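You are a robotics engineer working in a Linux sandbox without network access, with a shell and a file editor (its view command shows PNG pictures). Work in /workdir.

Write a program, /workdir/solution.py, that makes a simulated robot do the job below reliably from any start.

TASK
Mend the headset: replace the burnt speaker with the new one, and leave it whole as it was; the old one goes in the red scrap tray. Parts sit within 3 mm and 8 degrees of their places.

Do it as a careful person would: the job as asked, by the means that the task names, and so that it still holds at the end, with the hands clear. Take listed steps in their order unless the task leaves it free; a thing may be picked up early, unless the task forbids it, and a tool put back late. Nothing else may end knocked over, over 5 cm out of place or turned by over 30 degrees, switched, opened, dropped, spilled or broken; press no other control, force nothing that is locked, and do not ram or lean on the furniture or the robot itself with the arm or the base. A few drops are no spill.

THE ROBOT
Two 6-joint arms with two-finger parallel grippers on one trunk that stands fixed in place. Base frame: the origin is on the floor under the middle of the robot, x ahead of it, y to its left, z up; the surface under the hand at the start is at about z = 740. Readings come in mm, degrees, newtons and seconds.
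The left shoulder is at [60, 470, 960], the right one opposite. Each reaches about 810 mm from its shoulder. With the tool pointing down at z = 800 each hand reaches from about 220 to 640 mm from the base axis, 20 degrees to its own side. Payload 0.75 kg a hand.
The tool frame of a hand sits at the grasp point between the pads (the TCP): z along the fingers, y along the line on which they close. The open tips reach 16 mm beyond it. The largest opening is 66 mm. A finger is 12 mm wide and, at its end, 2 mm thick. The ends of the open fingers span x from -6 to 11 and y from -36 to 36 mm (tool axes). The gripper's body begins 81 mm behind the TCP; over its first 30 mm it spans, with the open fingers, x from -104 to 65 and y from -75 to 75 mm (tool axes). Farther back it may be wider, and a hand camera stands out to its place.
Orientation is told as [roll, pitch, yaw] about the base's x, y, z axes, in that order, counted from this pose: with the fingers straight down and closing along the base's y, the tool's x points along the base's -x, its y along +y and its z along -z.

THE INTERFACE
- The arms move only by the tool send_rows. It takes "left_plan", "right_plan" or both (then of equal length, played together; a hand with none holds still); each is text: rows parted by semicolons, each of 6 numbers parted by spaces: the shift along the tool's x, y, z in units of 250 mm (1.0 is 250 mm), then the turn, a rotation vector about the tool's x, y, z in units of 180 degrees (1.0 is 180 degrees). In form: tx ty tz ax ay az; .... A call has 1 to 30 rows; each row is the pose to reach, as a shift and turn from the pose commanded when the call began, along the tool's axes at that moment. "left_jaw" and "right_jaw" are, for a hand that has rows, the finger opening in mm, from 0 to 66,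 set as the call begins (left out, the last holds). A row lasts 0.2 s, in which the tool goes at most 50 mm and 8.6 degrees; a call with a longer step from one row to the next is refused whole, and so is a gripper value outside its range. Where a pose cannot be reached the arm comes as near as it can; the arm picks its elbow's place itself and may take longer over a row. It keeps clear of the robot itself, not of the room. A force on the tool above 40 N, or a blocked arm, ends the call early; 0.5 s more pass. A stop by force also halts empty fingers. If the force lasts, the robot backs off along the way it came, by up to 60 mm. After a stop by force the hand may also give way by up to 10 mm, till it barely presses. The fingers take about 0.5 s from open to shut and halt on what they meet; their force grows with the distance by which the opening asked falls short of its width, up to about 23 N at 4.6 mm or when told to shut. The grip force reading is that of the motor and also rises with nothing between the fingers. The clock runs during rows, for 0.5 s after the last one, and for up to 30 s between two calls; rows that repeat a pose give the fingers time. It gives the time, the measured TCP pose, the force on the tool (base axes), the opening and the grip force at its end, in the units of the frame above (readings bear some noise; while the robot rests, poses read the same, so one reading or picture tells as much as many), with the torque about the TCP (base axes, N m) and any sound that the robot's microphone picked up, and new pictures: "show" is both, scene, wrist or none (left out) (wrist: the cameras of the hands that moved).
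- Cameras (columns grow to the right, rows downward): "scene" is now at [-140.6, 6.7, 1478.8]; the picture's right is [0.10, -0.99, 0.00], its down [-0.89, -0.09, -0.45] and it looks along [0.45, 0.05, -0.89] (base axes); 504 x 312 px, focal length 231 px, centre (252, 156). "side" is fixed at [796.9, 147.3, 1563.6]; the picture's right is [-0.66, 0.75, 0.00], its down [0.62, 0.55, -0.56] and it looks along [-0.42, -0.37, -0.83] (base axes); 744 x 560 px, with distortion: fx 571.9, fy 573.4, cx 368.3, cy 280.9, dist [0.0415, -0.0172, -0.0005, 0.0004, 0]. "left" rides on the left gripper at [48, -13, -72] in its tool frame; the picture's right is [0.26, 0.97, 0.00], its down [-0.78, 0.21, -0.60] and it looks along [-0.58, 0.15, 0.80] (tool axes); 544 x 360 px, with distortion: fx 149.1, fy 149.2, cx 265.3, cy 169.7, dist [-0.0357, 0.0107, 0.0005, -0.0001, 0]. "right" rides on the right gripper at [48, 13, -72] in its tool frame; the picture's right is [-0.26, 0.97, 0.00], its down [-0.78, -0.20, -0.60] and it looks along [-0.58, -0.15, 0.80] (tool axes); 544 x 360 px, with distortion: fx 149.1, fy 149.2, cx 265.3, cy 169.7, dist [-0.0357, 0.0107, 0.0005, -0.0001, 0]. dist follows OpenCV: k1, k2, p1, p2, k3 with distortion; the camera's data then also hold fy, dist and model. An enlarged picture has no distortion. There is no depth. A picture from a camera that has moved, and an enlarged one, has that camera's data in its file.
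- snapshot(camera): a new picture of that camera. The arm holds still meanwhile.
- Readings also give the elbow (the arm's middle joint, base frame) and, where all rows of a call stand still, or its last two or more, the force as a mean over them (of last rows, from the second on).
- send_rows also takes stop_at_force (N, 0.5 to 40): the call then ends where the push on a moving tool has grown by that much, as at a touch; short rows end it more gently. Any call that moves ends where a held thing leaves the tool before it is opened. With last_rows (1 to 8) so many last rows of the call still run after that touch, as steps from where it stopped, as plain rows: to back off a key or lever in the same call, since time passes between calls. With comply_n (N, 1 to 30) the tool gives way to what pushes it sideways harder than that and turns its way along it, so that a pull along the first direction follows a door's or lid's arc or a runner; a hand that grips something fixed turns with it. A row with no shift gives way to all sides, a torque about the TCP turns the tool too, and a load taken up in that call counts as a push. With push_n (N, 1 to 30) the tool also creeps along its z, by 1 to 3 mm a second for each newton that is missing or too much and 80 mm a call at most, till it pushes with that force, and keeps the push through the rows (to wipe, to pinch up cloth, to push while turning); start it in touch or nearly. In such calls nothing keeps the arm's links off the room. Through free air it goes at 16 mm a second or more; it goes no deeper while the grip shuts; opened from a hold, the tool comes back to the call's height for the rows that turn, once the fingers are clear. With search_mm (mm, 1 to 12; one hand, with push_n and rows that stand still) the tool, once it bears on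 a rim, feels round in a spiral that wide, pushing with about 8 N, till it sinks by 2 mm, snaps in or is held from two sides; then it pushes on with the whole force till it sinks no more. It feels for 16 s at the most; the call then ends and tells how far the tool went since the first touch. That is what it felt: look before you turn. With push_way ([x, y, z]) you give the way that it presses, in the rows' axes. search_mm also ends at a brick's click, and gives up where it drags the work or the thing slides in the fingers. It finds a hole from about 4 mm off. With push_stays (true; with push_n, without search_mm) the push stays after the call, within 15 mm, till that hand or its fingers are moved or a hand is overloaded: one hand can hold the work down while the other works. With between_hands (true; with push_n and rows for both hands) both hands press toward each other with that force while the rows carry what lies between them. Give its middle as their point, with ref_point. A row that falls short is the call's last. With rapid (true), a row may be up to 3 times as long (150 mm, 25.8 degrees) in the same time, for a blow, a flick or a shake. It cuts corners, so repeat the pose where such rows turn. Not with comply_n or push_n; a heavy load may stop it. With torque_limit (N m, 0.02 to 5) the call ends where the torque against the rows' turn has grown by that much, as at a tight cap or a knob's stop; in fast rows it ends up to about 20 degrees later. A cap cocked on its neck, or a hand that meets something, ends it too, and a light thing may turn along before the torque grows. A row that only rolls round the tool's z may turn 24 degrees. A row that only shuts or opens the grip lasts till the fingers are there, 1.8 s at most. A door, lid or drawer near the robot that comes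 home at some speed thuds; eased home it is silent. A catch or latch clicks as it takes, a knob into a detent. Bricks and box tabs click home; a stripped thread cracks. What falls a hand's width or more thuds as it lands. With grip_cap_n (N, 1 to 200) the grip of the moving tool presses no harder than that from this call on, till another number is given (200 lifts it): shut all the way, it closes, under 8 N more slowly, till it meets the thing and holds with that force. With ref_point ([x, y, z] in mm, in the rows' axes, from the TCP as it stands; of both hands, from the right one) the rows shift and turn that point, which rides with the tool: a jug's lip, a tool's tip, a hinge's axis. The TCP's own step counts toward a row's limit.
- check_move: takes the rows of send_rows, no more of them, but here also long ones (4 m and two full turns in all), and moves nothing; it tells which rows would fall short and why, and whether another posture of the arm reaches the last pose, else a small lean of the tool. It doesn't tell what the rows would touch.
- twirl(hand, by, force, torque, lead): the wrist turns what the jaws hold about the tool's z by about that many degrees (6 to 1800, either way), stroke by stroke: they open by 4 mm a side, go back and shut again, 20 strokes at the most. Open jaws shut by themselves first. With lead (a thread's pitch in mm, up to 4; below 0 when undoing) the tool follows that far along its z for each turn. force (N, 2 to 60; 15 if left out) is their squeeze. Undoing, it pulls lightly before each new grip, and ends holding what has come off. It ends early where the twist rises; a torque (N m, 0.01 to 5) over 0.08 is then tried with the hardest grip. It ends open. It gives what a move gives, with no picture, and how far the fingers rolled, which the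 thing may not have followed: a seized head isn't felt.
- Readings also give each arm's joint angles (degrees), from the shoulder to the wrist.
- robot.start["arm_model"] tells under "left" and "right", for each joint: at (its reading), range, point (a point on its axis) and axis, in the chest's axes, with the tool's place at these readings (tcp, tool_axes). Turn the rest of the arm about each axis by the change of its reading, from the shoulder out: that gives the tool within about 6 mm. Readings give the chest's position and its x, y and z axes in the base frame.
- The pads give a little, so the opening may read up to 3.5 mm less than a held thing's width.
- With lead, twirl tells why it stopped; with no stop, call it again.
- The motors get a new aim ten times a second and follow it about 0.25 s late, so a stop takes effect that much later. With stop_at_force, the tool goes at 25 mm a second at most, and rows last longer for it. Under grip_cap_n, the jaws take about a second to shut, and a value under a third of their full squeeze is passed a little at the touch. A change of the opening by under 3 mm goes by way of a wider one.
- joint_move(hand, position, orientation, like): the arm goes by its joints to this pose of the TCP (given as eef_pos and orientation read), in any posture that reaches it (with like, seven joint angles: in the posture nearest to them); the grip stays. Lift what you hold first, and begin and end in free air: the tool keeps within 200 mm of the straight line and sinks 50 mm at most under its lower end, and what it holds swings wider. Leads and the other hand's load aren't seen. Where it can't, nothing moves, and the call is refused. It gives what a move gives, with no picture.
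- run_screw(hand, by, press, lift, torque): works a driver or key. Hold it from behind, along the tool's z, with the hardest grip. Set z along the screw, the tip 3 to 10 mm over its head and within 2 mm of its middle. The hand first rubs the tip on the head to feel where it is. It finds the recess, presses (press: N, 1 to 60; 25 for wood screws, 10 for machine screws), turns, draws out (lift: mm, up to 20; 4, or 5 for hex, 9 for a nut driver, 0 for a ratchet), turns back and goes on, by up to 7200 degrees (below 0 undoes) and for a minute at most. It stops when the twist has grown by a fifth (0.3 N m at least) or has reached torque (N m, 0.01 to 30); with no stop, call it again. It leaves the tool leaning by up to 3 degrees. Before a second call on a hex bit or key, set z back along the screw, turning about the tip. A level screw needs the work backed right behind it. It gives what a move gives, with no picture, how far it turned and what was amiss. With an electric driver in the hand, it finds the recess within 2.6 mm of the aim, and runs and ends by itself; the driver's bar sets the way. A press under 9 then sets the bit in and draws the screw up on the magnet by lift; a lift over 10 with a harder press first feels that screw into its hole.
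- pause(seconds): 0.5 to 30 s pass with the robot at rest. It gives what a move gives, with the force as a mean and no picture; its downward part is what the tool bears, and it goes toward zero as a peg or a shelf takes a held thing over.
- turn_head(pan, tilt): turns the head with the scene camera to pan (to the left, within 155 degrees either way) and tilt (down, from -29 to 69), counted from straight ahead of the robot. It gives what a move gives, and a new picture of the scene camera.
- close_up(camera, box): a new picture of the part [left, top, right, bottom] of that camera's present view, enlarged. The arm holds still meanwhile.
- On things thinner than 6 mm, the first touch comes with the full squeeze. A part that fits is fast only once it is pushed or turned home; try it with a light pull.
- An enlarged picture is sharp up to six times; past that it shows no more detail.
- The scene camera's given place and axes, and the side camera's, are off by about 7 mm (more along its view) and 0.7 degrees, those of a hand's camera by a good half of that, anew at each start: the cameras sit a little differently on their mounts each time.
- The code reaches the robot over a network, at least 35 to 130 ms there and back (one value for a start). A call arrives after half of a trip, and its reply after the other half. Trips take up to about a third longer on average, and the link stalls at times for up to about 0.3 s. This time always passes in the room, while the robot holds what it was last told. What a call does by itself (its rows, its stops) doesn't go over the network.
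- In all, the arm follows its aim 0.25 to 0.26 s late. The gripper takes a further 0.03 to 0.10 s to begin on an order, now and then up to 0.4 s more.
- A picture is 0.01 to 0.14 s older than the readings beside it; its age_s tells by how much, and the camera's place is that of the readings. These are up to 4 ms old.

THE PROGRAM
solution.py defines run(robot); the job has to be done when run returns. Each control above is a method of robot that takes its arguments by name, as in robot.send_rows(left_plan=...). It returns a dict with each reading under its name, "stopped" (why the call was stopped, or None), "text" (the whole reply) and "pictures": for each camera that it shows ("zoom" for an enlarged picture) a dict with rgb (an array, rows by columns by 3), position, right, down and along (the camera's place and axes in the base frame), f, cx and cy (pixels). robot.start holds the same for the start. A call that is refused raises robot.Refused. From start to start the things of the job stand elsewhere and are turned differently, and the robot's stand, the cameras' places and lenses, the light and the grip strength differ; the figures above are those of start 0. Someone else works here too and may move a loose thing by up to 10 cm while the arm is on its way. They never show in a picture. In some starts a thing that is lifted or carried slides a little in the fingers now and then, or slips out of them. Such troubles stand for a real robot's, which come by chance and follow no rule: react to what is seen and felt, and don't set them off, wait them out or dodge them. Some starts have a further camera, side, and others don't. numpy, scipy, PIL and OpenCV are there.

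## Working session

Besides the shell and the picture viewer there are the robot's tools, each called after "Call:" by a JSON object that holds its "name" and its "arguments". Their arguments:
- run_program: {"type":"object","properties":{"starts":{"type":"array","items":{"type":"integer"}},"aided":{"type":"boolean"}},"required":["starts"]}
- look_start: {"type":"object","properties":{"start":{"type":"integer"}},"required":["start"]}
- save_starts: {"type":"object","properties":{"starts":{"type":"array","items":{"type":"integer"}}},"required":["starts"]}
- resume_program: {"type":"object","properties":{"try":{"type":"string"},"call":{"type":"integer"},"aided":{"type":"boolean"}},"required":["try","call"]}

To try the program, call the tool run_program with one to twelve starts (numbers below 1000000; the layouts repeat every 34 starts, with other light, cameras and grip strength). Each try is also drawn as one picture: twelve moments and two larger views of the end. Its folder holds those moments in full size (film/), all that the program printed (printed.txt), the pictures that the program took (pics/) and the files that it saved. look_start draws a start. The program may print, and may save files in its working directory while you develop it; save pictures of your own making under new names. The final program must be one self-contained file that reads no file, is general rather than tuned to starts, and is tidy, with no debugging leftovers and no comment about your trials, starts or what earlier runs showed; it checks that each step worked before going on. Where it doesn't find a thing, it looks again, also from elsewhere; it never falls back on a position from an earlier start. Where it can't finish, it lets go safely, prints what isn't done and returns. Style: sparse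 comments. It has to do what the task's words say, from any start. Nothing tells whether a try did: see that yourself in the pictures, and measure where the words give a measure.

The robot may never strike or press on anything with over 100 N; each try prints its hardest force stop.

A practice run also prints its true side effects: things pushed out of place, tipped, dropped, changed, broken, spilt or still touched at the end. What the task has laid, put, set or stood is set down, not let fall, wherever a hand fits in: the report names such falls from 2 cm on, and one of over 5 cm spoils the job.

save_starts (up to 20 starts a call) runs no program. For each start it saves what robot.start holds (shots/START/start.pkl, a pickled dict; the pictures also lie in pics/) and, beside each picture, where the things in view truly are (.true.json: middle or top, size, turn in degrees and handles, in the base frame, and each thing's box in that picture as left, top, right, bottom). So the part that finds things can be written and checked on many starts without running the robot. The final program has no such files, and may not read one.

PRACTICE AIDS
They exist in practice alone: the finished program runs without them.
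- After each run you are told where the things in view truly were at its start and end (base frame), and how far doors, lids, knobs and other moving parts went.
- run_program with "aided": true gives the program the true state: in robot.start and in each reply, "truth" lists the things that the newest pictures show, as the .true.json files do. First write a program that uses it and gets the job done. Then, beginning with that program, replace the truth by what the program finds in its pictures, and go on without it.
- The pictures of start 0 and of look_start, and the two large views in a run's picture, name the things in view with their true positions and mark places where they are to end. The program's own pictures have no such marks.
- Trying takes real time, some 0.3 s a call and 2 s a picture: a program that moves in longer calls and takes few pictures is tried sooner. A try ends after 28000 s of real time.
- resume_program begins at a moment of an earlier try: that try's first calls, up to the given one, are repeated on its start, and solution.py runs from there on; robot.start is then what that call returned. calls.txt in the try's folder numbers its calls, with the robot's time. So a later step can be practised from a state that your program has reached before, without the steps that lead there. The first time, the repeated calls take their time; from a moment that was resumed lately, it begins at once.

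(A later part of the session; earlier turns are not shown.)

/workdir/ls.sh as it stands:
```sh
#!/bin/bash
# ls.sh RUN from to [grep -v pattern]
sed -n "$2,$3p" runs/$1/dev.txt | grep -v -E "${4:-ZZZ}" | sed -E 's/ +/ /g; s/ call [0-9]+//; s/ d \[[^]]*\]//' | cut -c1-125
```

Call:
{"name": "run_program", "arguments": {"starts": [0,1,2,12,27,5,20,24], "aided": true}}

```text
start 0: the program ran to its end; ended at 689 s after 850 calls; force stops 0; side effects: none; picture: runs/048_start0/film.png
truly, at the start (base frame, mm): new speaker middle [298.0, -28.0, 753.0], turned -30.0 degrees; red dust screen middle [423.0, -80.0, 777.0], turned -90.0 degrees; black ear pad middle [423.0, -80.0, 780.0], turned -90.0 degrees; scrap top [477.0, -321.0, 755.0], turned -6.0 degrees; blue project board middle [452.0, -98.0, 765.0], turned -90.0 degrees; black headset middle [482.0, -149.0, 772.0], turned -90.0 degrees; red scrap tray middle [477.0, -321.0, 760.0], turned -6.0 degrees; headset leaflet middle [744.0, -74.0, 873.0], turned -85.0 degrees
truly, at the end (base frame, mm): new speaker middle [296.0, -28.0, 752.0], turned -29.0 degrees; blue speaker plate middle [424.0, -78.0, 775.0], turned -91.0 degrees; white pin middle [402.0, 91.0, 755.0], turned -167.0 degrees; red dust screen middle [503.0, -146.0, 755.0], turned -89.0 degrees; black ear pad middle [364.0, 23.0, 764.0], turned -89.0 degrees; scrap top [477.0, -321.0, 755.0], turned -6.0 degrees; blue project board middle [452.0, -98.0, 765.0], turned -90.0 degrees; black headset middle [482.0, -149.0, 773.0], turned -91.0 degrees; red scrap tray middle [477.0, -321.0, 760.0], turned -6.0 degrees; blue t-shirt middle [619.0, 364.0, 773.0]; headset leaflet middle [744.0, -74.0, 873.0], turned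 -85.0 degrees; cream basket middle [632.0, 370.0, 770.0], turned -90.0 degrees; green t-shirt middle [619.0, -572.0, 773.0]; yellow basket middle [632.0, -566.0, 770.0], turned -90.0 degrees
Stopped the pin does not go into the rack
e "/workdir/devrun.py", line 65, in drive
    q0,c0,t0=h.q.copy(),h.command.copy(),STATE['t']; dr(h,c)
                                                     ~~^^^^^
  File "/workdir/src/c_hand.py", line 127, in drive
    reply = self.robot.joint_move(hand=self.side, position=p.tolist(), orientation=angles.tolist(),
                                  like=np.insert(command, 2, 0).tolist())
  File "/workdir/devrun.py", line 20, in g
    if STATE['n']>STATE.get('cap',2600): raise RuntimeError('call cap')
                                         ^^^^^^^^^^^^^^^^^^^^^^^^^^^^^^
RuntimeError: call cap

start 1: the program ran to its end; ended at 843 s after 850 calls; force stops 0; side effects: none; picture: runs/048_start1/film.png
truly, at the start (base frame, mm): new speaker middle [307.0, -356.0, 753.0], turned -93.0 degrees; red dust screen middle [373.0, -30.0, 777.0], turned -90.0 degrees; black ear pad middle [373.0, -30.0, 780.0], turned -90.0 degrees; scrap top [437.0, -288.0, 755.0], turned -90.0 degrees; red scrap tray middle [437.0, -288.0, 760.0], turned -90.0 degrees; blue project board middle [402.0, -48.0, 765.0], turned -90.0 degrees; black headset middle [432.0, -99.0, 772.0], turned -90.0 degrees; green t-shirt middle [569.0, -522.0, 773.0]
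truly, at the end (base frame, mm): new speaker middle [307.0, -358.0, 752.0], turned -91.0 degrees; orange gasket middle [375.0, -27.0, 778.0], turned -92.0 degrees; blue speaker plate middle [375.0, -27.0, 778.0], turned -94.0 degrees; white pin middle [397.0, -52.0, 775.0], turned -83.0 degrees; white pin middle [507.0, 67.0, 762.0], turned -29.0 degrees; white pin middle [507.0, 107.0, 762.0], turned -99.0 degrees; red dust screen middle [453.0, -96.0, 755.0], turned -90.0 degrees; black ear pad middle [317.0, -265.0, 764.0], turned -89.0 degrees; burnt speaker middle [374.0, -28.0, 773.0], turned -91.0 degrees; scrap top [437.0, -288.0, 755.0], turned -90.0 degrees; blue project board middle [402.0, -48.0, 765.0], turned -90.0 degrees; black headset middle [432.0, -99.0, 774.0], turned -91.0 degrees; red scrap tray middle [437.0, -288.0, 760.0], turned -90.0 degrees; headset leaflet middle [698.0, -123.0, 873.0], turned -87.0 degrees; green t-shirt middle [569.0, -522.0, 773.0]; yellow basket middle [582.0, -516.0, 770.0], turned -90.0 degrees
 in g
    try: r=f(self,*a,**k)
           ~^^^^^^^^^^^^^
  File "/workdir/src/c_hand.py", line 285, in zoom
    return self.in_board(self.picture(self.in_board(self.lens).box(P)))
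                         ~~~~~~~~~~~~^^^^^^^^^^^^^^^^^^^^^^^^^^^^^^^^^
  File "/workdir/src/c_hand.py", line 203, in picture
    reply = self.robot.close_up(camera=self.side, box=[int(round(v)) for v in box])
  File "/workdir/devrun.py", line 20, in g
    if STATE['n']>STATE.get('cap',2600): raise RuntimeError('call cap')
                                         ^^^^^^^^^^^^^^^^^^^^^^^^^^^^^^
RuntimeError: call cap

start 2: the program ran to its end; ended at 449 s after 259 calls; force stops 0; side effects: none; picture: runs/048_start2/film.png
truly, at the start (base frame, mm): new speaker middle [324.0, -85.0, 758.0], turned -99.0 degrees; red dust screen middle [423.0, 20.0, 777.0], turned -90.0 degrees; black ear pad middle [423.0, 20.0, 780.0], turned -90.0 degrees; scrap top [312.0, -232.0, 755.0], turned -158.0 degrees; red scrap tray middle [312.0, -232.0, 760.0], turned -158.0 degrees; black headset middle [482.0, -49.0, 772.0], turned -90.0 degrees; blue project board middle [452.0, 2.0, 765.0], turned -90.0 degrees
truly, at the end (base frame, mm): new speaker middle [324.0, -85.0, 758.0], turned -99.0 degrees; orange gasket middle [423.0, 20.0, 776.0], turned -90.0 degrees; blue speaker plate middle [423.0, 21.0, 775.0], turned -90.0 degrees; white pin middle [446.0, -3.0, 771.0], turned -90.0 degrees; white pin middle [564.0, 162.0, 772.0], turned -29.0 degrees; white pin middle [400.0, 44.0, 772.0], turned -90.0 degrees; white pin middle [400.0, -3.0, 771.0], turned -90.0 degrees; red dust screen middle [460.0, 125.0, 755.0], turned -90.0 degrees; black ear pad middle [362.0, 122.0, 764.0], turned -89.0 degrees; burnt speaker middle [423.0, 20.0, 770.0], turned -90.0 degrees; scrap top [312.0, -232.0, 755.0], turned -158.0 degrees; red scrap tray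 middle [312.0, -232.0, 760.0], turned -158.0 degrees; blue t-shirt middle [619.0, 464.0, 773.0]; green t-shirt middle [619.0, -472.0, 773.0]; cream basket middle [632.0, 470.0, 770.0], turned -90.0 degrees; yellow basket middle [632.0, -466.0, 770.0], turned -90.0 degrees
Stopped no hand gets at the pin

start 12: the program ran to its end; ended at 912 s after 837 calls; force stops 0; side effects: none; picture: runs/048_start12/film.png
truly, at the start (base frame, mm): new speaker middle [281.0, -114.0, 747.0], turned 9.0 degrees; red dust screen middle [423.0, 20.0, 777.0], turned -90.0 degrees; black ear pad middle [423.0, 20.0, 780.0], turned -90.0 degrees; scrap top [465.0, -235.0, 755.0], turned 160.0 degrees; red scrap tray middle [465.0, -235.0, 760.0], turned 160.0 degrees; black headset middle [482.0, -49.0, 772.0], turned -90.0 degrees; blue project board middle [452.0, 2.0, 765.0], turned -90.0 degrees
truly, at the end (base frame, mm): new speaker middle [281.0, -114.0, 747.0], turned 9.0 degrees; blue speaker plate middle [425.0, 22.0, 775.0], turned -88.0 degrees; white pin middle [556.0, 157.0, 762.0], turned -32.0 degrees; white pin middle [556.0, 117.0, 762.0], turned -65.0 degrees; white pin middle [557.0, 77.0, 762.0], turned -99.0 degrees; white pin middle [557.0, 197.0, 762.0], turned -26.0 degrees; red dust screen middle [460.0, 124.0, 755.0], turned -90.0 degrees; black ear pad middle [361.0, 122.0, 764.0], turned -90.0 degrees; scrap top [465.0, -235.0, 755.0], turned 160.0 degrees; red scrap tray middle [465.0, -235.0, 760.0], turned 160.0 degrees; green t-shirt middle [619.0, -472.0, 773.0]; blue t-shirt middle [619.0, 464.0, 773.0]; yellow basket middle [632.0, -466.0, 770.0], turned -90.0 degrees; cream basket middle [632.0, 470.0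, 770.0], turned -90.0 degrees; black headset middle [482.0, -49.0, 773.0], turned -91.0 degrees

start 27: the program ran to its end; ended at 603 s after 680 calls; force stops 0; side effects: none; picture: runs/048_start27/film.png
truly, at the start (base frame, mm): new speaker middle [281.0, -236.0, 747.0], turned 175.0 degrees; red dust screen middle [423.0, 20.0, 777.0], turned -90.0 degrees; black ear pad middle [423.0, 20.0, 780.0], turned -90.0 degrees; scrap top [471.0, -250.0, 755.0], turned 21.0 degrees; blue project board middle [452.0, 2.0, 765.0], turned -90.0 degrees; black headset middle [482.0, -49.0, 772.0], turned -90.0 degrees; red scrap tray middle [471.0, -250.0, 760.0], turned 21.0 degrees; headset leaflet middle [750.0, -35.0, 873.0], turned -87.0 degrees
truly, at the end (base frame, mm): new speaker middle [281.0, -236.0, 747.0], turned 175.0 degrees; blue speaker plate middle [424.0, 22.0, 775.0], turned -91.0 degrees; white pin middle [557.0, 157.0, 762.0], turned -89.0 degrees; white pin middle [557.0, 117.0, 762.0], turned -32.0 degrees; white pin middle [557.0, 77.0, 762.0], turned 52.0 degrees; white pin middle [557.0, 197.0, 762.0], turned -25.0 degrees; red dust screen middle [462.0, 124.0, 755.0], turned -91.0 degrees; black ear pad middle [365.0, 120.0, 764.0], turned -92.0 degrees; scrap top [471.0, -250.0, 755.0], turned 21.0 degrees; red scrap tray middle [471.0, -250.0, 760.0], turned 21.0 degrees; blue t-shirt middle [619.0, 464.0, 773.0]; green t-shirt middle [620.0, -472.0, 773.0]; cream basket middle [632.0, 470.0, 770.0], turned -90.0 degrees; yellow basket middle [632.0, -466.0, 770.0], turned -90.0 degrees; black headset middle [482.0, -49.0, 774.0], turned -91.0 degrees

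start 5: the program ran to its end; ended at 938 s after 717 calls; force stops 0; side effects: none; picture: runs/048_start5/film.png
truly, at the start (base frame, mm): new speaker middle [393.0, -309.0, 749.0], turned 56.0 degrees; red dust screen middle [423.0, 20.0, 777.0], turned -90.0 degrees; black ear pad middle [423.0, 20.0, 780.0], turned -90.0 degrees; scrap top [487.0, -238.0, 755.0], turned -90.0 degrees; blue project board middle [452.0, 2.0, 765.0], turned -90.0 degrees; black headset middle [482.0, -49.0, 772.0], turned -90.0 degrees; red scrap tray middle [487.0, -238.0, 760.0], turned -90.0 degrees; headset leaflet middle [734.0, -15.0, 873.0], turned -92.0 degrees
truly, at the end (base frame, mm): new speaker middle [393.0, -310.0, 749.0], turned 56.0 degrees; orange gasket middle [423.0, 21.0, 776.0], turned -91.0 degrees; blue speaker plate middle [423.0, 21.0, 775.0], turned -91.0 degrees; white pin middle [446.0, -2.0, 771.0], turned -91.0 degrees; white pin middle [556.0, 117.0, 762.0], turned -34.0 degrees; white pin middle [556.0, 77.0, 762.0], turned 112.0 degrees; white pin middle [562.0, 202.0, 772.0], turned -21.0 degrees; red dust screen middle [507.0, 191.0, 755.0], turned -87.0 degrees; black ear pad middle [363.0, 121.0, 764.0], turned -91.0 degrees; burnt speaker middle [423.0, 21.0, 770.0], turned -91.0 degrees; scrap top [487.0, -238.0, 755.0], turned -90.0 degrees; red scrap tray middle [487.0, -238.0, 760.0], turned -90.0 degrees; green t-shirt middle [620.0, -472.0, 773.0]; blue t-shirt middle [619.0, 464.0, 773.0]; yellow basket middle [632.0, -466.0, 770.0], turned -90.0 degrees; cream basket middle [632.0, 470.0, 770.0], turned -90.0 degrees
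Stopped no hand gets at the pin

start 20: the program ran to its end; ended at 522 s after 325 calls; force stops 0; side effects: none; picture: runs/048_start20/film.png
truly, at the start (base frame, mm): new speaker middle [353.0, -303.0, 758.0], turned 127.0 degrees; red dust screen middle [373.0, -30.0, 777.0], turned -90.0 degrees; black ear pad middle [373.0, -30.0, 780.0], turned -90.0 degrees; scrap top [437.0, -288.0, 755.0], turned -90.0 degrees; blue project board middle [402.0, -48.0, 765.0], turned -90.0 degrees; black headset middle [432.0, -99.0, 772.0], turned -90.0 degrees; red scrap tray middle [437.0, -288.0, 760.0], turned -90.0 degrees; green t-shirt middle [569.0, -522.0, 773.0]; headset leaflet middle [665.0, -56.0, 873.0], turned -89.0 degrees
truly, at the end (base frame, mm): new speaker middle [353.0, -303.0, 758.0], turned 127.0 degrees; orange gasket middle [373.0, -30.0, 776.0], turned -90.0 degrees; blue speaker plate middle [373.0, -30.0, 775.0], turned -90.0 degrees; white pin middle [396.0, -53.0, 771.0], turned -90.0 degrees; white pin middle [507.0, 67.0, 762.0], turned -29.0 degrees; white pin middle [515.0, 149.0, 772.0], turned -87.0 degrees; white pin middle [350.0, -53.0, 771.0], turned -90.0 degrees; red dust screen middle [453.0, -96.0, 755.0], turned -90.0 degrees; black ear pad middle [308.0, 71.0, 764.0], turned -93.0 degrees; burnt speaker middle [373.0, -30.0, 770.0], turned -90.0 degrees; scrap top [437.0, -288.0, 755.0], turned -90.0 degrees; red scrap tray middle [437.0, -288.0, 760.0], turned -90.0 degrees; blue t-shirt middle [569.0, 414.0, 773.0]; green t-shirt middle [569.0, -522.0, 773.0]; cream basket middle [582.0, 420.0, 770.0], turned -90.0 degrees; yellow basket middle [582.0, -516.0, 770.0], turned -90.0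 degrees
Stopped no hand gets at the pin

start 24: the program ran to its end; ended at 589 s after 649 calls; force stops 0; side effects: none; picture: runs/048_start24/film.png
truly, at the start (base frame, mm): new speaker middle [278.0, 53.0, 758.0], turned -19.0 degrees; red dust screen middle [373.0, 20.0, 777.0], turned -90.0 degrees; black ear pad middle [373.0, 20.0, 780.0], turned -90.0 degrees; scrap top [316.0, -304.0, 754.0], turned 82.0 degrees; black headset middle [432.0, -49.0, 772.0], turned -90.0 degrees; blue project board middle [402.0, 2.0, 765.0], turned -90.0 degrees; red scrap tray middle [316.0, -305.0, 759.0], turned 82.0 degrees; headset leaflet middle [687.0, -55.0, 873.0], turned -97.0 degrees
truly, at the end (base frame, mm): new speaker middle [278.0, 53.0, 758.0], turned -19.0 degrees; blue speaker plate middle [374.0, 22.0, 775.0], turned -93.0 degrees; white pin middle [507.0, 157.0, 762.0], turned 84.0 degrees; white pin middle [506.0, 117.0, 762.0], turned -20.0 degrees; white pin middle [507.0, 77.0, 762.0], turned -102.0 degrees; white pin middle [506.0, 197.0, 762.0], turned -92.0 degrees; red dust screen middle [410.0, 183.0, 755.0], turned -90.0 degrees; black ear pad middle [331.0, 134.0, 764.0], turned -93.0 degrees; scrap top [316.0, -305.0, 754.0], turned 83.0 degrees; red scrap tray middle [316.0, -306.0, 758.0], turned 83.0 degrees; blue t-shirt middle [569.0, 464.0, 773.0]; green t-shirt middle [569.0, -472.0, 773.0]; cream basket middle [582.0, 470.0, 770.0], turned -90.0 degrees; yellow basket middle [582.0, -466.0, 770.0], turned -90.0 degrees; black headset middle [432.0, -49.0, 773.0], turned -91.0 degrees
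```

```bash
cd /workdir && python3 ev.py 048
```

```text
## start0 pin@125*(INJ:191 Lost:193 locate:199) pin@306*(nogive:373 Lost:375 INJ:429 Lost:431 locate:436 right:452 swing:492) pin@658*(INJ:710 Lost:712 locate:717 Trou:728 again:919 again:989 again:1058 again:1141 again:1217 again:1272 again:1308 again:1377 again:1446 ..)
## start1 pin@130*(INJ:218 Lost:221 locate:227) pin@317*(INJ:378 Lost:381 locate:387 right:400 right:466 swing:494 again:657) pin@685*(nogive:733 Lost:735 INJ:809 Lost:811 locate:817 right:830 right:882 swing:926) pin@1050(Lost:1083 nogive:1129 Lost:1131 nogive:1204 Lost:1206 locate:1211 right:1254 Trou:1257 locate:1264 Lost:1297 locate:1301 right:1349 Trou:1352 ..)
## start2 pin@123*(INJ:187 Lost:189 locate:194 Lost:252 locate:257 Trou:299 locate:311 right:358 Lost:369 locate:374 right:402 Lost:417 locate:422 ..)
## start5 pin@129*(INJ:179 Lost:181 locate:187 right:204 right:256 swing:295) pin@467*(INJ:520 Lost:522 locate:527 right:548 topple:549 Lost:612 locate:618 right:634 topple:635 Lost:697 locate:702 right:718 swing:762) pin@913*(INJ:965 Lost:967 locate:972 right:1009 Lost:1020 locate:1025 Lost:1045 locate:1049 right:1097 Trou:1100 locate:1113 right:1164 Lost:1175 ..)
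## start12 pin@129*(INJ:190 Lost:192 locate:198 right:214 right:264 swing:307) pin@478*(INJ:545 Lost:548 locate:554) pin@647*(Lost:687 INJ:779 Lost:781 locate:787) pin@873*(nogive:920 Lost:922 INJ:973 Lost:975 locate:980 Lost:1073 locate:1077 right:1106 Lost:1154 locate:1160 right:1176 right:1256 swing:1298)
## start20 pin@129*(INJ:182) pin@241*(INJ:301 Lost:304 locate:310 right:358 Trou:361 locate:368 right:419 Trou:422 locate:429 Trou:482 locate:488 right:539 Trou:542 ..)
## start24 pin@126*(INJ:186 Lost:189 locate:195) pin@293*(INJ:368 Lost:375 locate:380) pin@453*(INJ:515 Lost:517 locate:523 right:536 swing:574) pin@763*(Lost:798 nogive:844 Lost:846 INJ:898 Lost:900 locate:906 right:923 swing:953)
## start27 pad@11*(nogive:56 Lost:58) pin@164*(INJ:241 Lost:243 locate:249) pin@359*(INJ:412 Lost:414 locate:419 right:435 right:499 swing:529) pin@677*(INJ:780 Lost:783 locate:789) pin@883*(nogive:930 Lost:932 INJ:1017 Lost:1023 locate:1028)
```

```bash
cd /workdir && for s in 2:186:372 20:300:430 5:964:1102 0:709:935; do IFS=: read a b c <<<"$s"; echo "## $s"; grep -n -E "INJECT|hunt|RIGHT|PICK|plan |measure|raised|lowered|grip |standing|match|INSERT|held|zoom" runs/048_start$a/dev.txt | awk -F: '$1>'$b' && $1<'$c | cut -c1-150 | awk '{k=$3; if(k=="plan"||k=="raised"){n++; if(n>1) next} else n=0; print}' | head -34; done
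```

```text
## 2:186:372
187: 110.5   INJECT pin [141.5 142.5 802.5] t[0.2 0.0] y60.8
189: 113.5   raised Lost 
190: 115.1  grip 18 -> 18.1
192: 117.7  grip 66 -> 65.7
196: 119.0   zoom #23 call 135
199: 119.0   zoom #24 call 136
201: 119.0   standing False unknown
205: 119.0   zoom #25 call 137
206: 119.0     match PIN [140.3 142.7 778.5] t[-1.0 -3.5] y77.6 q0.69
207: 119.0     match LYING_PIN [144.0 141.3 773.8] t[2.2 3.8] y159.9 q0.57
208: 119.0     match FLIPPED_PIN [141.6 142.2 778.6] t[-1.5 -5.4] y77.6 q0.51
209: 119.0   zoom #26 call 138
210: 119.0     match PIN [282.0 25.6 751.7] t[4.8 -8.1] y60.6 q0.00
211: 119.0     match LYING_PIN [295.1 17.6 747.1] t[-12.0 1.5] y-96.3 q0.47
212: 119.0     match FLIPPED_PIN [282.0 25.6 751.7] t[4.8 -8.1] y60.6 q0.00
213: 119.0   zoom #27 call 139
214: 119.0     match PIN [125.8 183.2 760.3] t[-3.8 -0.1] y0.0 q0.36
215: 119.0     match LYING_PIN [132.1 184.6 757.2] t[-1.0 13.6] y5.6 q0.38
216: 119.0     match FLIPPED_PIN [131.8 175.9 756.0] t[-5.8 8.0] y0.0 q0.25
217: 119.0   zoom #28 call 140
218: 119.0     match PIN [19.7 34.3 755.5] t[-0.5 -1.6] y-23.1 q0.00
219: 119.0     match LYING_PIN [17.9 37.8 754.7] t[2.9 3.6] y-5.3 q0.32
220: 119.0     match FLIPPED_PIN [21.7 59.5 783.2] t[2.7 0.9] y-23.1 q0.29
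221: 119.0   hunt None
224: 147.4   headzoom #29
228: 147.4   headzoom #30
229: 147.4     match PIN [-24.0 -25.3 770.0] t[-6.0 0.2] y60.6 q0.86
230: 147.4     match LYING_PIN [-17.7 -25.9 766.3] t[1.8 -3.6] y33.8 q0.53
231: 147.4     match FLIPPED_PIN [-32.4 -25.4 781.0] t[-6.3 1.5] y60.6 q0.00
232: 147.4   hunt ('PIN', '[-24.0 -25.3 770.0] t[-6.0 0.2] y60.6 TRUE [-23 -23 771] t1 y-90.0')
233: 147.4  PICK ['pin']
234: 147.4   plan left cost 57.2 yaw 60 lean 7 off [-1.5 -2.2 4.0] goal [134.4 136.3 763.3]
239: 163.4   grip 18 -> 18.2
241: 163.4   zoom #33 call 152
## 20:300:430
301: 183.9    INJECT pin [142.8 178.9 800.5] t[0.2 -0.3] y-0.4
304: 188.6    raised Lost 
306: 190.2  grip 18 -> 18.1
308: 193.5  grip 66 -> 66.1
312: 195.2   zoom #38 call 212
314: 195.2   standing False unknown
318: 195.2   zoom #39 call 213
319: 195.2     match PIN [142.1 180.4 777.5] t[-0.8 -2.3] y-0.0 q0.66
320: 195.2     match LYING_PIN [147.6 178.3 765.8] t[0.4 10.0] y-1.6 q0.52
321: 195.2     match FLIPPED_PIN [148.9 178.3 766.6] t[-1.4 -20.4] y-0.0 q0.66
322: 195.2   zoom #40 call 214
323: 195.2     match PIN [258.6 84.2 747.2] t[-4.5 -1.9] y-63.5 q0.00
324: 195.2     match LYING_PIN [260.5 84.2 745.1] t[3.9 0.4] y-60.1 q0.52
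325: 195.2     match FLIPPED_PIN [255.3 90.8 744.1] t[-8.2 -11.6] y-63.8 q0.30
326: 195.2   zoom #41 call 215
327: 195.2     match PIN [223.5 81.6 746.2] t[2.2 -2.4] y-0.2 q0.00
328: 195.2     match LYING_PIN [223.5 81.6 746.2] t[2.2 -2.4] y-0.2 q0.00
329: 195.2     match FLIPPED_PIN [223.5 81.6 746.2] t[2.2 -2.4] y-0.2 q0.00
330: 195.2   zoom #42 call 216
331: 195.2     match PIN [127.5 140.8 767.2] t[-11.1 -12.3] y-0.5 q0.18
332: 195.2     match LYING_PIN [127.7 139.9 768.7] t[-17.2 -10.0] y177.8 q0.32
333: 195.2     match FLIPPED_PIN [132.3 144.0 770.4] t[-2.9 -8.9] y-1.0 q0.24
334: 195.2   hunt None
337: 216.9   headzoom #43
341: 216.9   headzoom #44
342: 216.9     match PIN [-71.2 -27.0 759.4] t[-1.5 -1.6] y-0.1 q0.55
343: 216.9     match LYING_PIN [-72.7 -18.8 755.1] t[-1.4 0.5] y76.6 q0.67
344: 216.9     match FLIPPED_PIN [-73.8 -23.4 758.0] t[9.1 -11.6] y-0.3 q0.71
345: 216.9   headzoom #45
346: 216.9     match PIN [74.7 -141.8 759.8] t[1.5 8.6] y-0.2 q0.54
347: 216.9     match LYING_PIN [60.3 -138.1 782.7] t[-2.6 6.1] y14.0 q0.71
348: 216.9     match FLIPPED_PIN [57.5 -137.1 781.1] t[-3.0 4.7] y-0.2 q0.00
349: 216.9   headzoom #46
350: 216.9     match PIN [62.1 -2.4 780.1] t[0.7 -3.3] y-0.2 q0.59
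## 5:964:1102
965: 577.5   INJECT pin [138.6 181.3 797.6] t[-0.8 -0.2] y70.1
967: 581.0   raised Lost 
968: 582.7  grip 18 -> 17.8
970: 586.2  grip 66 -> 66.1
974: 587.6   zoom #144 call 580
977: 587.6   standing False unknown
981: 587.6   zoom #145 call 581
982: 587.6     match PIN [139.1 182.3 777.9] t[-0.8 -2.4] y69.7 q0.62
983: 587.6     match LYING_PIN [146.4 180.4 761.8] t[-3.8 11.5] y12.0 q0.57
984: 587.6     match FLIPPED_PIN [144.6 181.0 770.5] t[-9.4 -18.8] y69.2 q0.59
985: 587.6   zoom #146 call 582
986: 587.6     match PIN [222.7 174.5 754.0] t[-2.8 6.6] y-0.0 q0.31
987: 587.6     match LYING_PIN [233.9 173.6 745.2] t[-2.0 8.5] y-2.4 q0.39
988: 587.6     match FLIPPED_PIN [233.4 165.7 744.3] t[-3.8 -4.6] y0.0 q0.30
989: 587.6   zoom #147 call 583
990: 587.6     match PIN [256.7 74.9 745.6] t[5.8 -4.0] y-125.4 q0.00
991: 587.6     match LYING_PIN [257.3 73.9 747.7] t[0.0 -6.3] y-42.6 q0.47
992: 587.6     match FLIPPED_PIN [256.7 74.9 745.6] t[5.8 -4.0] y-125.4 q0.00
993: 587.6   zoom #148 call 584
994: 587.6     match PIN [125.4 184.8 767.2] t[-3.2 -2.2] y-168.1 q0.34
995: 587.6     match LYING_PIN [125.4 184.0 769.2] t[-9.5 -3.3] y84.8 q0.43
996: 587.6     match FLIPPED_PIN [127.6 180.0 772.5] t[1.5 8.1] y-168.2 q0.35
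997: 587.6   hunt None
1000: 609.3   headzoom #149
1004: 609.3   headzoom #150
1005: 609.3     match PIN [60.6 -2.9 781.7] t[7.0 8.5] y69.4 q0.57
1006: 609.3     match LYING_PIN [50.4 -4.3 798.8] t[-2.7 6.8] y15.9 q0.88
1007: 609.3     match FLIPPED_PIN [49.8 -3.8 798.5] t[-1.3 3.4] y69.7 q0.68
1008: 609.3   hunt ('LYING_PIN', '[50.4 -4.3 798.8] t[-2.7 6.8] y15.9 TRUE [23 -22 771] t1 y-91.0')
1009: 609.3  RIGHT [50.4 -4.3 798.8] t[-2.7 6.8] y15.9 TRUE [23 -22 771] t1 y-91.0
1010: 609.3   PICK ['pin']
1011: 609.3    plan left cost 9.0 yaw 1 lean 13 off [-0.3 -0.1 -2.5] goal [-21.0 172.0 755.5]
1015: 639.7    grip 18 -> 17.9
1017: 639.7    zoom #153 call 595
## 0:709:935
710: 379.4   INJECT pin [128.9 102.2 792.0] t[-0.1 0.1] y19.9
712: 382.5   raised Lost 
713: 384.1  grip 18 -> 17.8
715: 387.5  grip 66 -> 66.0
719: 388.7   zoom #103 call 442
722: 388.7   zoom #104 call 443
725: 388.7   standing True rack
726: 388.7  PICK ['pin']
727: 388.7   plan left cost 179.4 yaw -41 lean 24 off [-0.8 0.5 3.9] goal [133.9 97.9 764.7]
730: 392.0  grip 66 -> 66.0
732: 392.0  PICK ['pin']
733: 392.0   plan left cost 6.9 yaw -40 lean 32 off [1.1 -1.0 3.7] goal [133.9 97.9 764.7]
739: 401.4   grip 18 -> 17.7
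741: 401.4   zoom #108 call 454
744: 401.4   measure True [134.0 97.0 764.2] t[-0.1 -0.8] y-0.2 TRUE [131 103 772] t0 y-70.0
747: 402.8    zoom #109 call 456
750: 402.8    measure False [134.0 97.0 764.1] t[-0.1 -0.8] y-0.2 TRUE [131 103 772] t0 y-70.0
751: 402.8    zoom #110 call 457
754: 402.8    measure False [134.1 97.0 764.1] t[-0.2 -0.9] y-0.3 TRUE [131 103 772] t0 y-70.0
757: 404.9    zoom #111 call 460
760: 404.9    measure False [134.0 96.9 764.1] t[-0.2 -0.9] y-0.3 TRUE [131 103 772] t0 y-70.0
761: 404.9    zoom #112 call 461
764: 404.9    measure True [132.8 99.7 765.3] t[-1.0 -0.1] y-1.0 TRUE [131 103 772] t0 y-70.0
767: 407.2    zoom #113 call 464
770: 407.2    measure False [133.2 98.9 765.1] t[-1.0 -0.1] y-0.9 TRUE [131 103 772] t0 y-70.0
771: 407.2    zoom #114 call 465
774: 407.2    measure False [134.2 96.9 764.0] t[-0.3 -0.8] y-0.3 TRUE [131 103 772] t0 y-70.0
777: 409.4    zoom #115 call 468
780: 409.4    measure False [134.0 97.1 764.2] t[-0.3 -0.9] y-0.4 TRUE [131 103 772] t0 y-70.0
781: 409.4    zoom #116 call 469
784: 409.4    measure True [132.6 100.1 765.5] t[-0.9 0.0] y-0.9 TRUE [131 103 772] t0 y-70.0
787: 411.5    zoom #117 call 472
790: 411.5    measure False [133.0 99.1 765.2] t[-0.9 0.1] y-0.8 TRUE [131 103 772] t0 y-70.0
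791: 411.5    zoom #118 call 473
```

```bash
cd /workdir && ./ls.sh 048_start1 1050 1260 "glide|zoom|fit HELD|search" | cut -c1-140 | awk '{k=$3; if(k=="l"||k=="r"){n++; if(n>1 && n%4) next} else n=0; print}' | head -100; grep -c "measure False" runs/046_*/dev.txt
```

```text
 583.2 === CARRY pin
 583.2 PICK ['pin']
 583.2 plan left cost 5.0 yaw -50 lean 19 off [1.9 -2.4 3.7] goal [134.4 57.1 763.9]
 584.7 l go [136.3 136.2 807.7] miss [-0.6 0.6 -1.0] 
 585.7 l go [92.8 50.6 807.7] miss [-5.9 -3.2 -2.5] 
 586.6 l go [30.3 -24.2 807.7] miss [-9.1 -3.4 -2.9] 
 587.4 l go [30.3 -24.2 805.9] miss [-1.3 0.6 -2.1] 
 588.8 grip 18 -> 18.5
 588.8 look #154 0.68 jump [-1.0 0.2 -0.5]
 588.8 fit PLATE [0.2 1.0 777.2] t[1.1 0.2] y-0.9 q0.98
 588.8 fit PIN[1:2] [23.0 -22.5 773.2] t[0.9 0.5] y-0.9 q0.75
 588.8 measure True [23.0 -22.5 773.2] t[1.1 0.2] y-0.9 TRUE [24 -22 771] t1 y-91.0
 588.8 CLOSE_IN
 590.0 l go [30.3 -23.9 806.3] miss [-1.8 0.6 -1.8] 
 590.8 l go [27.9 -24.3 797.3] miss [0.4 0.7 -1.6] 
 590.8 fit PLATE [0.2 0.9 777.3] t[1.1 0.2] y-0.9 q0.97
 590.8 fit PIN[1:2] [23.0 -22.6 773.3] t[1.1 0.2] y-0.9 q0.72
 590.8 measure True [23.0 -22.6 773.3] t[1.1 0.2] y-0.9 TRUE [24 -22 771] t1 y-91.0
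 592.7 fit PLATE [0.3 1.0 777.3] t[1.1 0.2] y-0.9 q0.97
 592.7 fit PIN[1:2] [23.0 -22.4 773.3] t[1.1 0.5] y-0.9 q0.63
 592.7 measure True [23.0 -22.4 773.3] t[1.1 0.2] y-0.9 TRUE [24 -22 771] t1 y-91.0
 594.6 lowered, short 0.6
 594.6 fit PLATE [0.1 0.7 777.0] t[1.0 0.2] y-0.9 q0.97
 594.6 fit PIN[1:2] [22.9 -22.7 773.1] t[1.6 -0.3] y-0.9 q0.60
 594.6 measure True [22.9 -22.7 773.1] t[1.0 0.2] y-0.9 TRUE [24 -22 771] t1 y-91.0
 594.6 raised Lost 
 596.7 l go [23.7 -22.6 835.0] miss [-0.4 0.8 -1.9] 
 598.7 grip 66 -> 66.0
 598.7 look #159 0.76 jump [0.2 0.3 0.6]
 598.7 PICK ['pin']
 598.7 plan left cost 5.0 yaw -50 lean 19 off [1.9 -2.4 3.7] goal [134.4 57.1 763.9]
 600.2 l go [30.0 -24.1 806.1] miss [-0.6 0.1 -0.4] 
 602.7 grip 18 -> 18.1
 602.7 look #160 0.70 jump [0.3 0.3 -0.2]
 602.7 fit PLATE [1.0 2.3 777.4] t[1.1 0.0] y-3.2 q0.98
 602.7 fit PIN[1:2] [23.0 -22.3 773.5] t[0.9 0.5] y-3.2 q0.72
 602.7 measure True [23.0 -22.3 773.5] t[1.1 0.0] y-3.2 TRUE [24 -22 771] t0 y-91.0
 602.7 CLOSE_IN
 604.0 l go [30.2 -23.9 806.5] miss [-1.5 0.0 -3.5] 
 604.8 l go [27.7 -24.3 797.5] miss [0.3 -0.3 0.6] 
 604.8 fit PLATE [1.0 2.4 777.4] t[1.1 0.1] y-3.3 q0.98
 604.8 fit PIN[1:2] [23.0 -22.2 773.4] t[0.9 0.4] y-3.3 q0.68
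 604.8 measure True [23.0 -22.2 773.4] t[1.1 0.1] y-3.3 TRUE [24 -22 771] t0 y-91.0
 606.8 fit PLATE [0.9 2.3 777.1] t[1.1 0.2] y-3.3 q0.97
 606.8 fit PIN[1:2] [22.8 -22.3 773.2] t[1.1 0.4] y-3.3 q0.69
 606.8 measure True [22.8 -22.3 773.2] t[1.1 0.2] y-3.3 TRUE [24 -22 771] t0 y-91.0
 609.5 lowered, short 0.2
 609.5 fit PLATE [1.1 2.3 776.9] t[1.0 0.3] y-3.3 q0.98
 609.5 fit PIN[1:2] [23.0 -22.3 773.1] t[1.4 0.1] y-3.3 q0.65
 609.5 measure True [23.0 -22.3 773.1] t[1.0 0.3] y-3.3 TRUE [24 -22 771] t0 y-91.0
 612.4 grip 0 -> 7.7
 612.4 work 1 11
 613.2 l go [23.7 -23.8 777.5] miss [0.0 0.0 -1.7] f-1.0 F[4 -6 -4]
 613.9 l go [23.7 -23.8 777.6] miss [0.1 0.1 -1.5] f-2.7 F[2 -3 -4]
 614.7 l go [23.7 -23.8 777.9] miss [0.1 0.1 -1.2] f-4.2 F[0 -2 -4]
 615.4 l go [23.7 -23.8 778.5] miss [0.1 -0.0 -0.6] f-5.4 F[2 -1 -5]
 616.2 l go [23.7 -23.8 779.7] miss [0.4 -0.7 -0.6] f-6.0 F[2 -4 -4]
 616.9 l go [23.7 -23.8 780.9] miss [0.4 -0.6 -0.3] f-6.6 F[0 -1 -6]
 617.7 l go [23.7 -23.8 782.4] miss [0.4 -0.8 -1.6] f-6.9 F[4 -6 -7]
 618.5 l go [23.7 -23.8 782.6] miss [0.3 -1.0 -1.6] f-8.5 F[3 -5 -7]
 619.2 l go [23.7 -23.8 782.8] miss [0.8 -1.2 -1.0] f-10.1 F[2 -5 -8]
 620.0 l go [23.7 -23.8 781.8] miss [0.8 -0.3 -0.1] f0.0 
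 620.0 work -> False
 621.5 l go [23.7 -23.8 776.7] miss [1.1 -0.7 2.1] 
 621.5 raised Lost 
 623.9 grip 18 -> 17.6
 625.6 l go [25.0 -25.2 835.0] miss [-0.5 1.1 -2.8] 
 627.3 grip 66 -> 65.9
 627.3 look #165 0.76 jump [-0.2 0.3 0.8]
 627.3 PICK ['pin']
 627.3 plan left cost 4.8 yaw -50 lean 19 off [1.9 -2.4 3.7] goal [134.4 57.1 763.9]
 629.0 l go [30.0 -23.4 806.0] miss [-1.4 0.6 -2.0] 
 631.5 grip 18 -> 18.0
 631.5 look #166 0.65 jump [0.2 0.4 -0.2]
 631.5 fit PLATE [1.3 2.5 777.6] t[1.2 0.3] y-3.4 q0.98
 631.5 fit PIN[1:2] [23.2 -22.1 775.2] t[1.4 0.3] y-3.4 q0.75
 631.5 measure True [23.2 -22.1 775.2] t[1.2 0.3] y-3.4 TRUE [24 -22 773] t3 y-86.0
 631.5 CLOSE_IN
 633.3 l go [30.4 -23.5 808.3] miss [-0.5 1.7 -2.8] 
 634.1 l go [28.0 -23.9 799.3] miss [-0.4 -0.3 0.2] 
 634.1 fit PLATE [1.2 2.8 777.6] t[1.1 0.2] y-3.4 q0.98
 634.1 fit PIN[1:2] [22.9 -21.8 775.3] t[1.2 0.2] y-3.4 q0.78
 634.1 measure True [22.9 -21.8 775.3] t[1.1 0.2] y-3.4 TRUE [24 -22 773] t3 y-86.0
 636.0 fit PLATE [1.4 2.4 777.1] t[1.0 0.4] y-3.4 q0.98
 636.0 fit PIN[1:2] [23.2 -22.2 774.7] t[1.4 0.2] y-3.4 q0.74
 636.0 measure True [23.2 -22.2 774.7] t[1.0 0.4] y-3.4 TRUE [24 -22 773] t3 y-86.0
 637.3 l go [30.5 -23.6 807.8] miss [-1.1 1.2 -3.1] 
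 638.1 l go [28.1 -24.1 798.8] miss [0.4 -0.4 1.3] 
 638.1 fit PLATE [1.5 2.6 777.6] t[1.0 0.2] y-3.4 q0.98
 638.1 fit PIN[1:2] [23.1 -21.9 775.6] t[1.2 0.3] y-3.4 q0.81
 638.1 measure True [23.1 -21.9 775.6] t[1.0 0.2] y-3.4 TRUE [24 -22 773] t3 y-86.0
 640.0 fit PLATE [1.6 2.4 777.3] t[0.9 0.3] y-3.4 q0.98
 640.0 fit PIN[1:2] [23.3 -22.1 775.0] t[1.5 -0.0] y-3.4 q0.74
 640.0 measure True [23.3 -22.1 775.0] t[0.9 0.3] y-3.4 TRUE [24 -22 773] t3 y-86.0
 641.2 l go [30.6 -23.5 808.1] miss [-0.3 0.4 -1.9] 
 642.0 l go [28.2 -23.9 799.1] miss [0.0 -0.9 1.2] 
 642.0 fit PLATE [1.5 2.4 777.7] t[1.0 0.2] y-3.4 q0.97
 642.0 fit PIN[1:2] [23.3 -22.3 775.3] t[1.1 0.2] y-3.4 q0.78
 642.0 measure True [23.3 -22.3 775.3] t[1.0 0.2] y-3.4 TRUE [24 -22 773] t3 y-86.0
 644.0 fit PLATE [1.5 2.4 777.3] t[1.0 0.3] y-3.4 q0.97
runs/046_start11/dev.txt:0
runs/046_start12/dev.txt:0
runs/046_start16/dev.txt:0
runs/046_start17/dev.txt:0
runs/046_start18/dev.txt:9
runs/046_start2/dev.txt:0
runs/046_start20/dev.txt:18
runs/046_start24/dev.txt:0
runs/046_start27/dev.txt:0
runs/046_start3/dev.txt:0
runs/046_start31/dev.txt:0
runs/046_start8/dev.txt:0
```

```bash
cd /workdir && sed -n '1180,1215p' runs/048_start1/dev.txt | grep -vE "zoom|glide" | cut -c1-130; cat pulls.py; python3 pulls.py 046 2>&1 | tail -60 | cut -c1-170
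```

```text
 644.0      fit PIN[1:2] [23.2 -22.1 775.0] t[1.4 0.1] y-3.4 d [0.1 -0.3 1.7] q0.71
 644.0    measure True [23.2 -22.1 775.0] t[1.0 0.3] y-3.4 TRUE [24 -22 773] t3 y-86.0
 647.5   lowered, short -1.3
 647.5     fit PLATE [1.4 2.4 777.4] t[0.9 0.3] y-3.5 d [-0.1 0.0 0.1] q0.99
 647.5     fit PIN[1:2] [23.1 -22.1 775.0] t[1.5 -0.1] y-3.5 d [0.2 -0.2 1.6] q0.70
 647.5   measure True [23.1 -22.1 775.0] t[0.9 0.3] y-3.5 TRUE [24 -22 773] t3 y-86.0
 650.2   grip 0 -> 7.5
 650.2   work 1 12
 651.0    l go [24.5 -24.2 778.6] miss [-0.0 0.1 -1.7] f-1.0 F[3 -2 -4]
 651.8    l go [24.5 -24.2 778.7] miss [0.3 0.0 -0.7] f-2.7 F[1 -2 -5]
 652.5    l go [24.5 -24.2 779.8] miss [0.3 -0.2 -1.3] f-3.4 F[2 -3 -4]
 653.3    l go [24.5 -24.2 780.3] miss [-0.0 -0.3 -0.7] f-4.7 F[2 -4 -3]
 654.0    l go [24.5 -24.2 781.4] miss [0.3 -0.0 -0.7] f-5.4 F[1 1 -5]
 654.8    l go [24.5 -24.2 782.5] miss [0.3 -0.4 -1.3] f-6.1 F[2 -4 -6]
 655.6    l go [24.5 -24.2 783.0] miss [0.1 -0.5 -1.3] f-7.4 F[2 -3 -7]
 656.3    l go [24.5 -24.2 783.5] miss [0.2 -0.7 -1.5] f-8.7 F[2 -4 -6]
 657.1    l go [24.5 -24.2 783.8] miss [0.3 -1.3 -1.4] f-10.2 F[0 -2 -8]
 657.8    l go [24.5 -24.2 784.2] miss [0.4 -1.5 -1.3] f-11.6 F[0 0 -8]
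 658.6    l go [24.5 -24.2 782.9] miss [1.1 -0.3 -0.4] f0.0 
 658.6   work -> False
 660.1   l go [24.5 -24.2 777.8] miss [0.8 -0.2 2.9]  
 660.1   raised Lost 
 662.1  grip 18 -> 17.7
 663.8  l go [25.7 -24.9 835.0] miss [0.4 0.3 -0.5]  
 665.3  grip 66 -> 66.1
 666.5  l go [-22.3 16.1 835.0] miss [-0.3 -0.5 0.3]  
 666.5  LOCATE ['pin']
 666.5   look #175 0.83 jump [-0.9 -0.3 -0.1]
 666.5     fit PLATE [1.9 2.1 779.3] t[1.6 0.2] y-3.8 d [0.5 -0.3 1.9] q0.89
 666.5     fit PIN[0:2] [23.1 -22.1 780.3] t[-5.7 -8.4] y-3.7 d [-0.2 0.2 1.3] q0.71
import re,glob,sys
for run in sorted(glob.glob('runs/%s*'%sys.argv[1])):
    try: L=open(run+'/dev.txt').read().split('\n')
    except OSError: continue
    part=plan=''; on=False; out=[]
    for i,l in enumerate(L):
        if 'CARRY' in l: part=l.split('CARRY ')[1].split(' call')[0]
        if ' plan ' in l: plan=' '.join(l.split()[2:3]+l.split()[5:9])
        if re.search(r'work 1 ',l): on=True; fs=[]; zs=[]; i0=i
        elif on and ' go ' in l and re.search(r' f-?\d',l):
            fs.append(abs(float(re.search(r' f(-?[\d.]+)',l)[1]))); zs.append(float(re.search(r'go \[\S+ \S+ (\S+)\]',l)[1]))
        elif on and ('work ->' in l or 'raised' in l):
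            on=False; nxt=next((x for x in L[i:i+25] if ' held [' in x),''); t=re.search(r'TRUE .* t(\d+)',nxt)
            k=max(range(len(fs)),key=fs.__getitem__) if fs else 0
            if fs and (len(sys.argv)<3 or part==sys.argv[2]): print(run[-7:],i0,part,plan,'f%.0f'%max(fs),'rise %.1f'%(zs[k]-zs[0]),'LOST' if 'raised' in l else '',nxt and nxt.split('held ')[1].split('] ')[0],t and 't'+t[1])
start17 258 pin left yaw -50 lean 20 f8 rise 9.5  [2.0 -0.2 3.2 t7
start17 371 pin right yaw 20 lean 28 f6 rise 9.9  [1.1 0.2 3.1 t2
start17 490 pin left yaw -50 lean 19 f10 rise 5.8   None
start17 539 pin left yaw -50 lean 19 f12 rise 5.6   None
start17 589 pin left yaw -50 lean 19 f14 rise 8.3   None
start17 642 pin left yaw -50 lean 19 f5 rise 3.1  [1.4 0.2 -1.8 t4
start18 42 ear pad left yaw -60 lean -0 f1 rise 0.0  [0.3 35.6 0.6 t0
start18 91 dust screen left yaw -70 lean 4 f5 rise 1.8  [-0.2 0.1 -1.3 t0
start18 167 pin left yaw -130 lean 20 f7 rise 10.1   None
_start2 40 ear pad left yaw -20 lean 4 f1 rise 0.0  [0.7 -35.4 0.1 t0
_start2 89 dust screen left yaw -70 lean 8 f9 rise 4.9  [-0.7 0.2 -0.9 t1
_start2 180 pin left yaw -120 lean 19 f8 rise 6.9  [-0.6 -0.1 3.9 t2
_start2 291 pin left yaw -40 lean 23 f7 rise 9.8  [1.9 0.0 3.8 t8
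_start2 381 pin left yaw -130 lean 15 f10 rise 9.1 LOST  None
_start2 445 pin left yaw -130 lean 15 f3 rise 1.8  [3.2 0.3 -0.8 t1
_start2 528 pin left yaw -50 lean 15 f10 rise 6.9  [4.9 0.0 3.0 t10
start20 41 ear pad left yaw -40 lean 12 f3 rise 0.2  [1.1 -35.7 0.8 t0
start20 102 dust screen right yaw 70 lean 4 f4 rise 1.1  [-1.0 -0.1 -2.0 t1
start20 181 pin left yaw -120 lean 21 f11 rise 10.0   None
start20 233 pin left yaw -120 lean 24 f10 rise 8.8  [1.5 -0.1 3.6 t2
start20 320 pin left yaw -50 lean 19 f7 rise 11.7  [1.2 -0.1 3.2 t9
start20 413 pin left yaw -120 lean 19 f8 rise 10.6  [5.5 -0.1 1.3 t2
start20 515 pin left yaw -50 lean 23 f10 rise 8.9   None
start20 566 pin left yaw -50 lean 23 f12 rise 7.0   None
start20 701 pin left yaw -50 lean 23 f4 rise 0.6  [0.7 0.0 -2.0 t1
start24 41 ear pad left yaw -40 lean -0 f7 rise 6.3  [0.3 -35.5 -0.2 t2
start24 97 dust screen left yaw -70 lean 4 f8 rise 3.7  [-0.7 0.2 -2.5 t0
start24 165 pin left yaw -130 lean 19 f9 rise 7.9  [1.5 0.0 2.0 t1
start24 266 pin left yaw -50 lean 19 f5 rise 12.0  [0.9 -0.1 2.9 t5
start24 357 pin left yaw -130 lean 8 f9 rise 10.4  [3.1 0.2 3.3 t0
start24 499 pin left yaw -50 lean 11 f8 rise 8.8  [3.7 0.0 3.5 t5
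start27 44 ear pad left yaw -20 lean 4 f8 rise 6.9  [0.6 -35.4 2.1 t2
start27 100 dust screen left yaw -70 lean 8 f4 rise 0.6  [-0.5 0.2 -2.6 t1
start27 163 pin left yaw -120 lean 19 f9 rise 4.8  [0.2 0.1 3.4 t0
start27 252 pin left yaw -40 lean 23 f7 rise 10.5  [-0.6 0.0 2.9 t8
start27 361 pin left yaw -130 lean 15 f10 rise 9.2   None
start27 448 pin left yaw -130 lean 15 f7 rise 6.7  [5.4 0.2 1.0 t1
start27 539 pin left yaw -50 lean 15 f10 rise 5.8   None
start27 588 pin left yaw -50 lean 19 f11 rise 7.8  [4.6 0.0 2.1 t6
_start3 42 ear pad left yaw -60 lean -0 f1 rise 0.0  [0.4 35.6 0.1 t0
_start3 91 dust screen left yaw -70 lean 4 f4 rise 1.9  [-1.5 0.2 -2.5 t0
_start3 154 pin left yaw -130 lean 20 f8 rise 10.5  [2.6 -0.0 4.8 t0
_start3 279 pin left yaw -40 lean 20 f6 rise 9.3  [-0.8 -0.2 1.4 t5
_start3 389 pin left yaw -130 lean 7 f8 rise 8.9  [2.3 0.1 3.5 t2
_start3 481 pin left yaw -50 lean 11 f10 rise 7.4  [4.0 0.1 2.4 t10
start31 40 ear pad left yaw -20 lean 8 f6 rise 2.4  [0.9 -35.4 1.0 t1
start31 93 dust screen left yaw -70 lean 12 f3 rise 0.0  [-1.1 0.1 -0.8 t1
start31 162 pin left yaw -110 lean 23 f9 rise 8.3  [-0.3 0.1 3.8 t1
start31 265 pin left yaw -40 lean 24 f7 rise 10.4  [1.2 0.0 3.4 t6
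start31 385 pin left yaw 20 lean 24 f9 rise 10.4  [-1.5 -0.1 3.4 t1
start31 492 pin left yaw -50 lean 20 f11 rise 8.2   None
start31 567 pin left yaw -50 lean 19 f8 rise 5.4  [4.0 0.2 0.6 t2
_start8 40 ear pad right yaw 50 lean -0 f11 rise 8.4   None
_start8 81 ear pad right yaw 50 lean -0 f1 rise 0.0  [0.1 -35.8 1.0 t1
_start8 141 dust screen right yaw 70 lean 4 f5 rise 2.8  [0.2 -0.2 -2.2 t2
_start8 241 pin left yaw -120 lean 25 f8 rise 5.7  [1.8 -0.1 3.7 t1
_start8 354 pin left yaw -50 lean 19 f8 rise 11.2  [0.6 -0.1 3.7 t6
_start8 442 pin right yaw 30 lean 25 f6 rise 9.0  [-0.4 0.2 4.2 t1
_start8 578 pin left yaw -50 lean 20 f10 rise 5.1   None
_start8 639 pin left yaw -50 lean 19 f12 rise 8.9  [3.7 -0.1 1.3 t6
```

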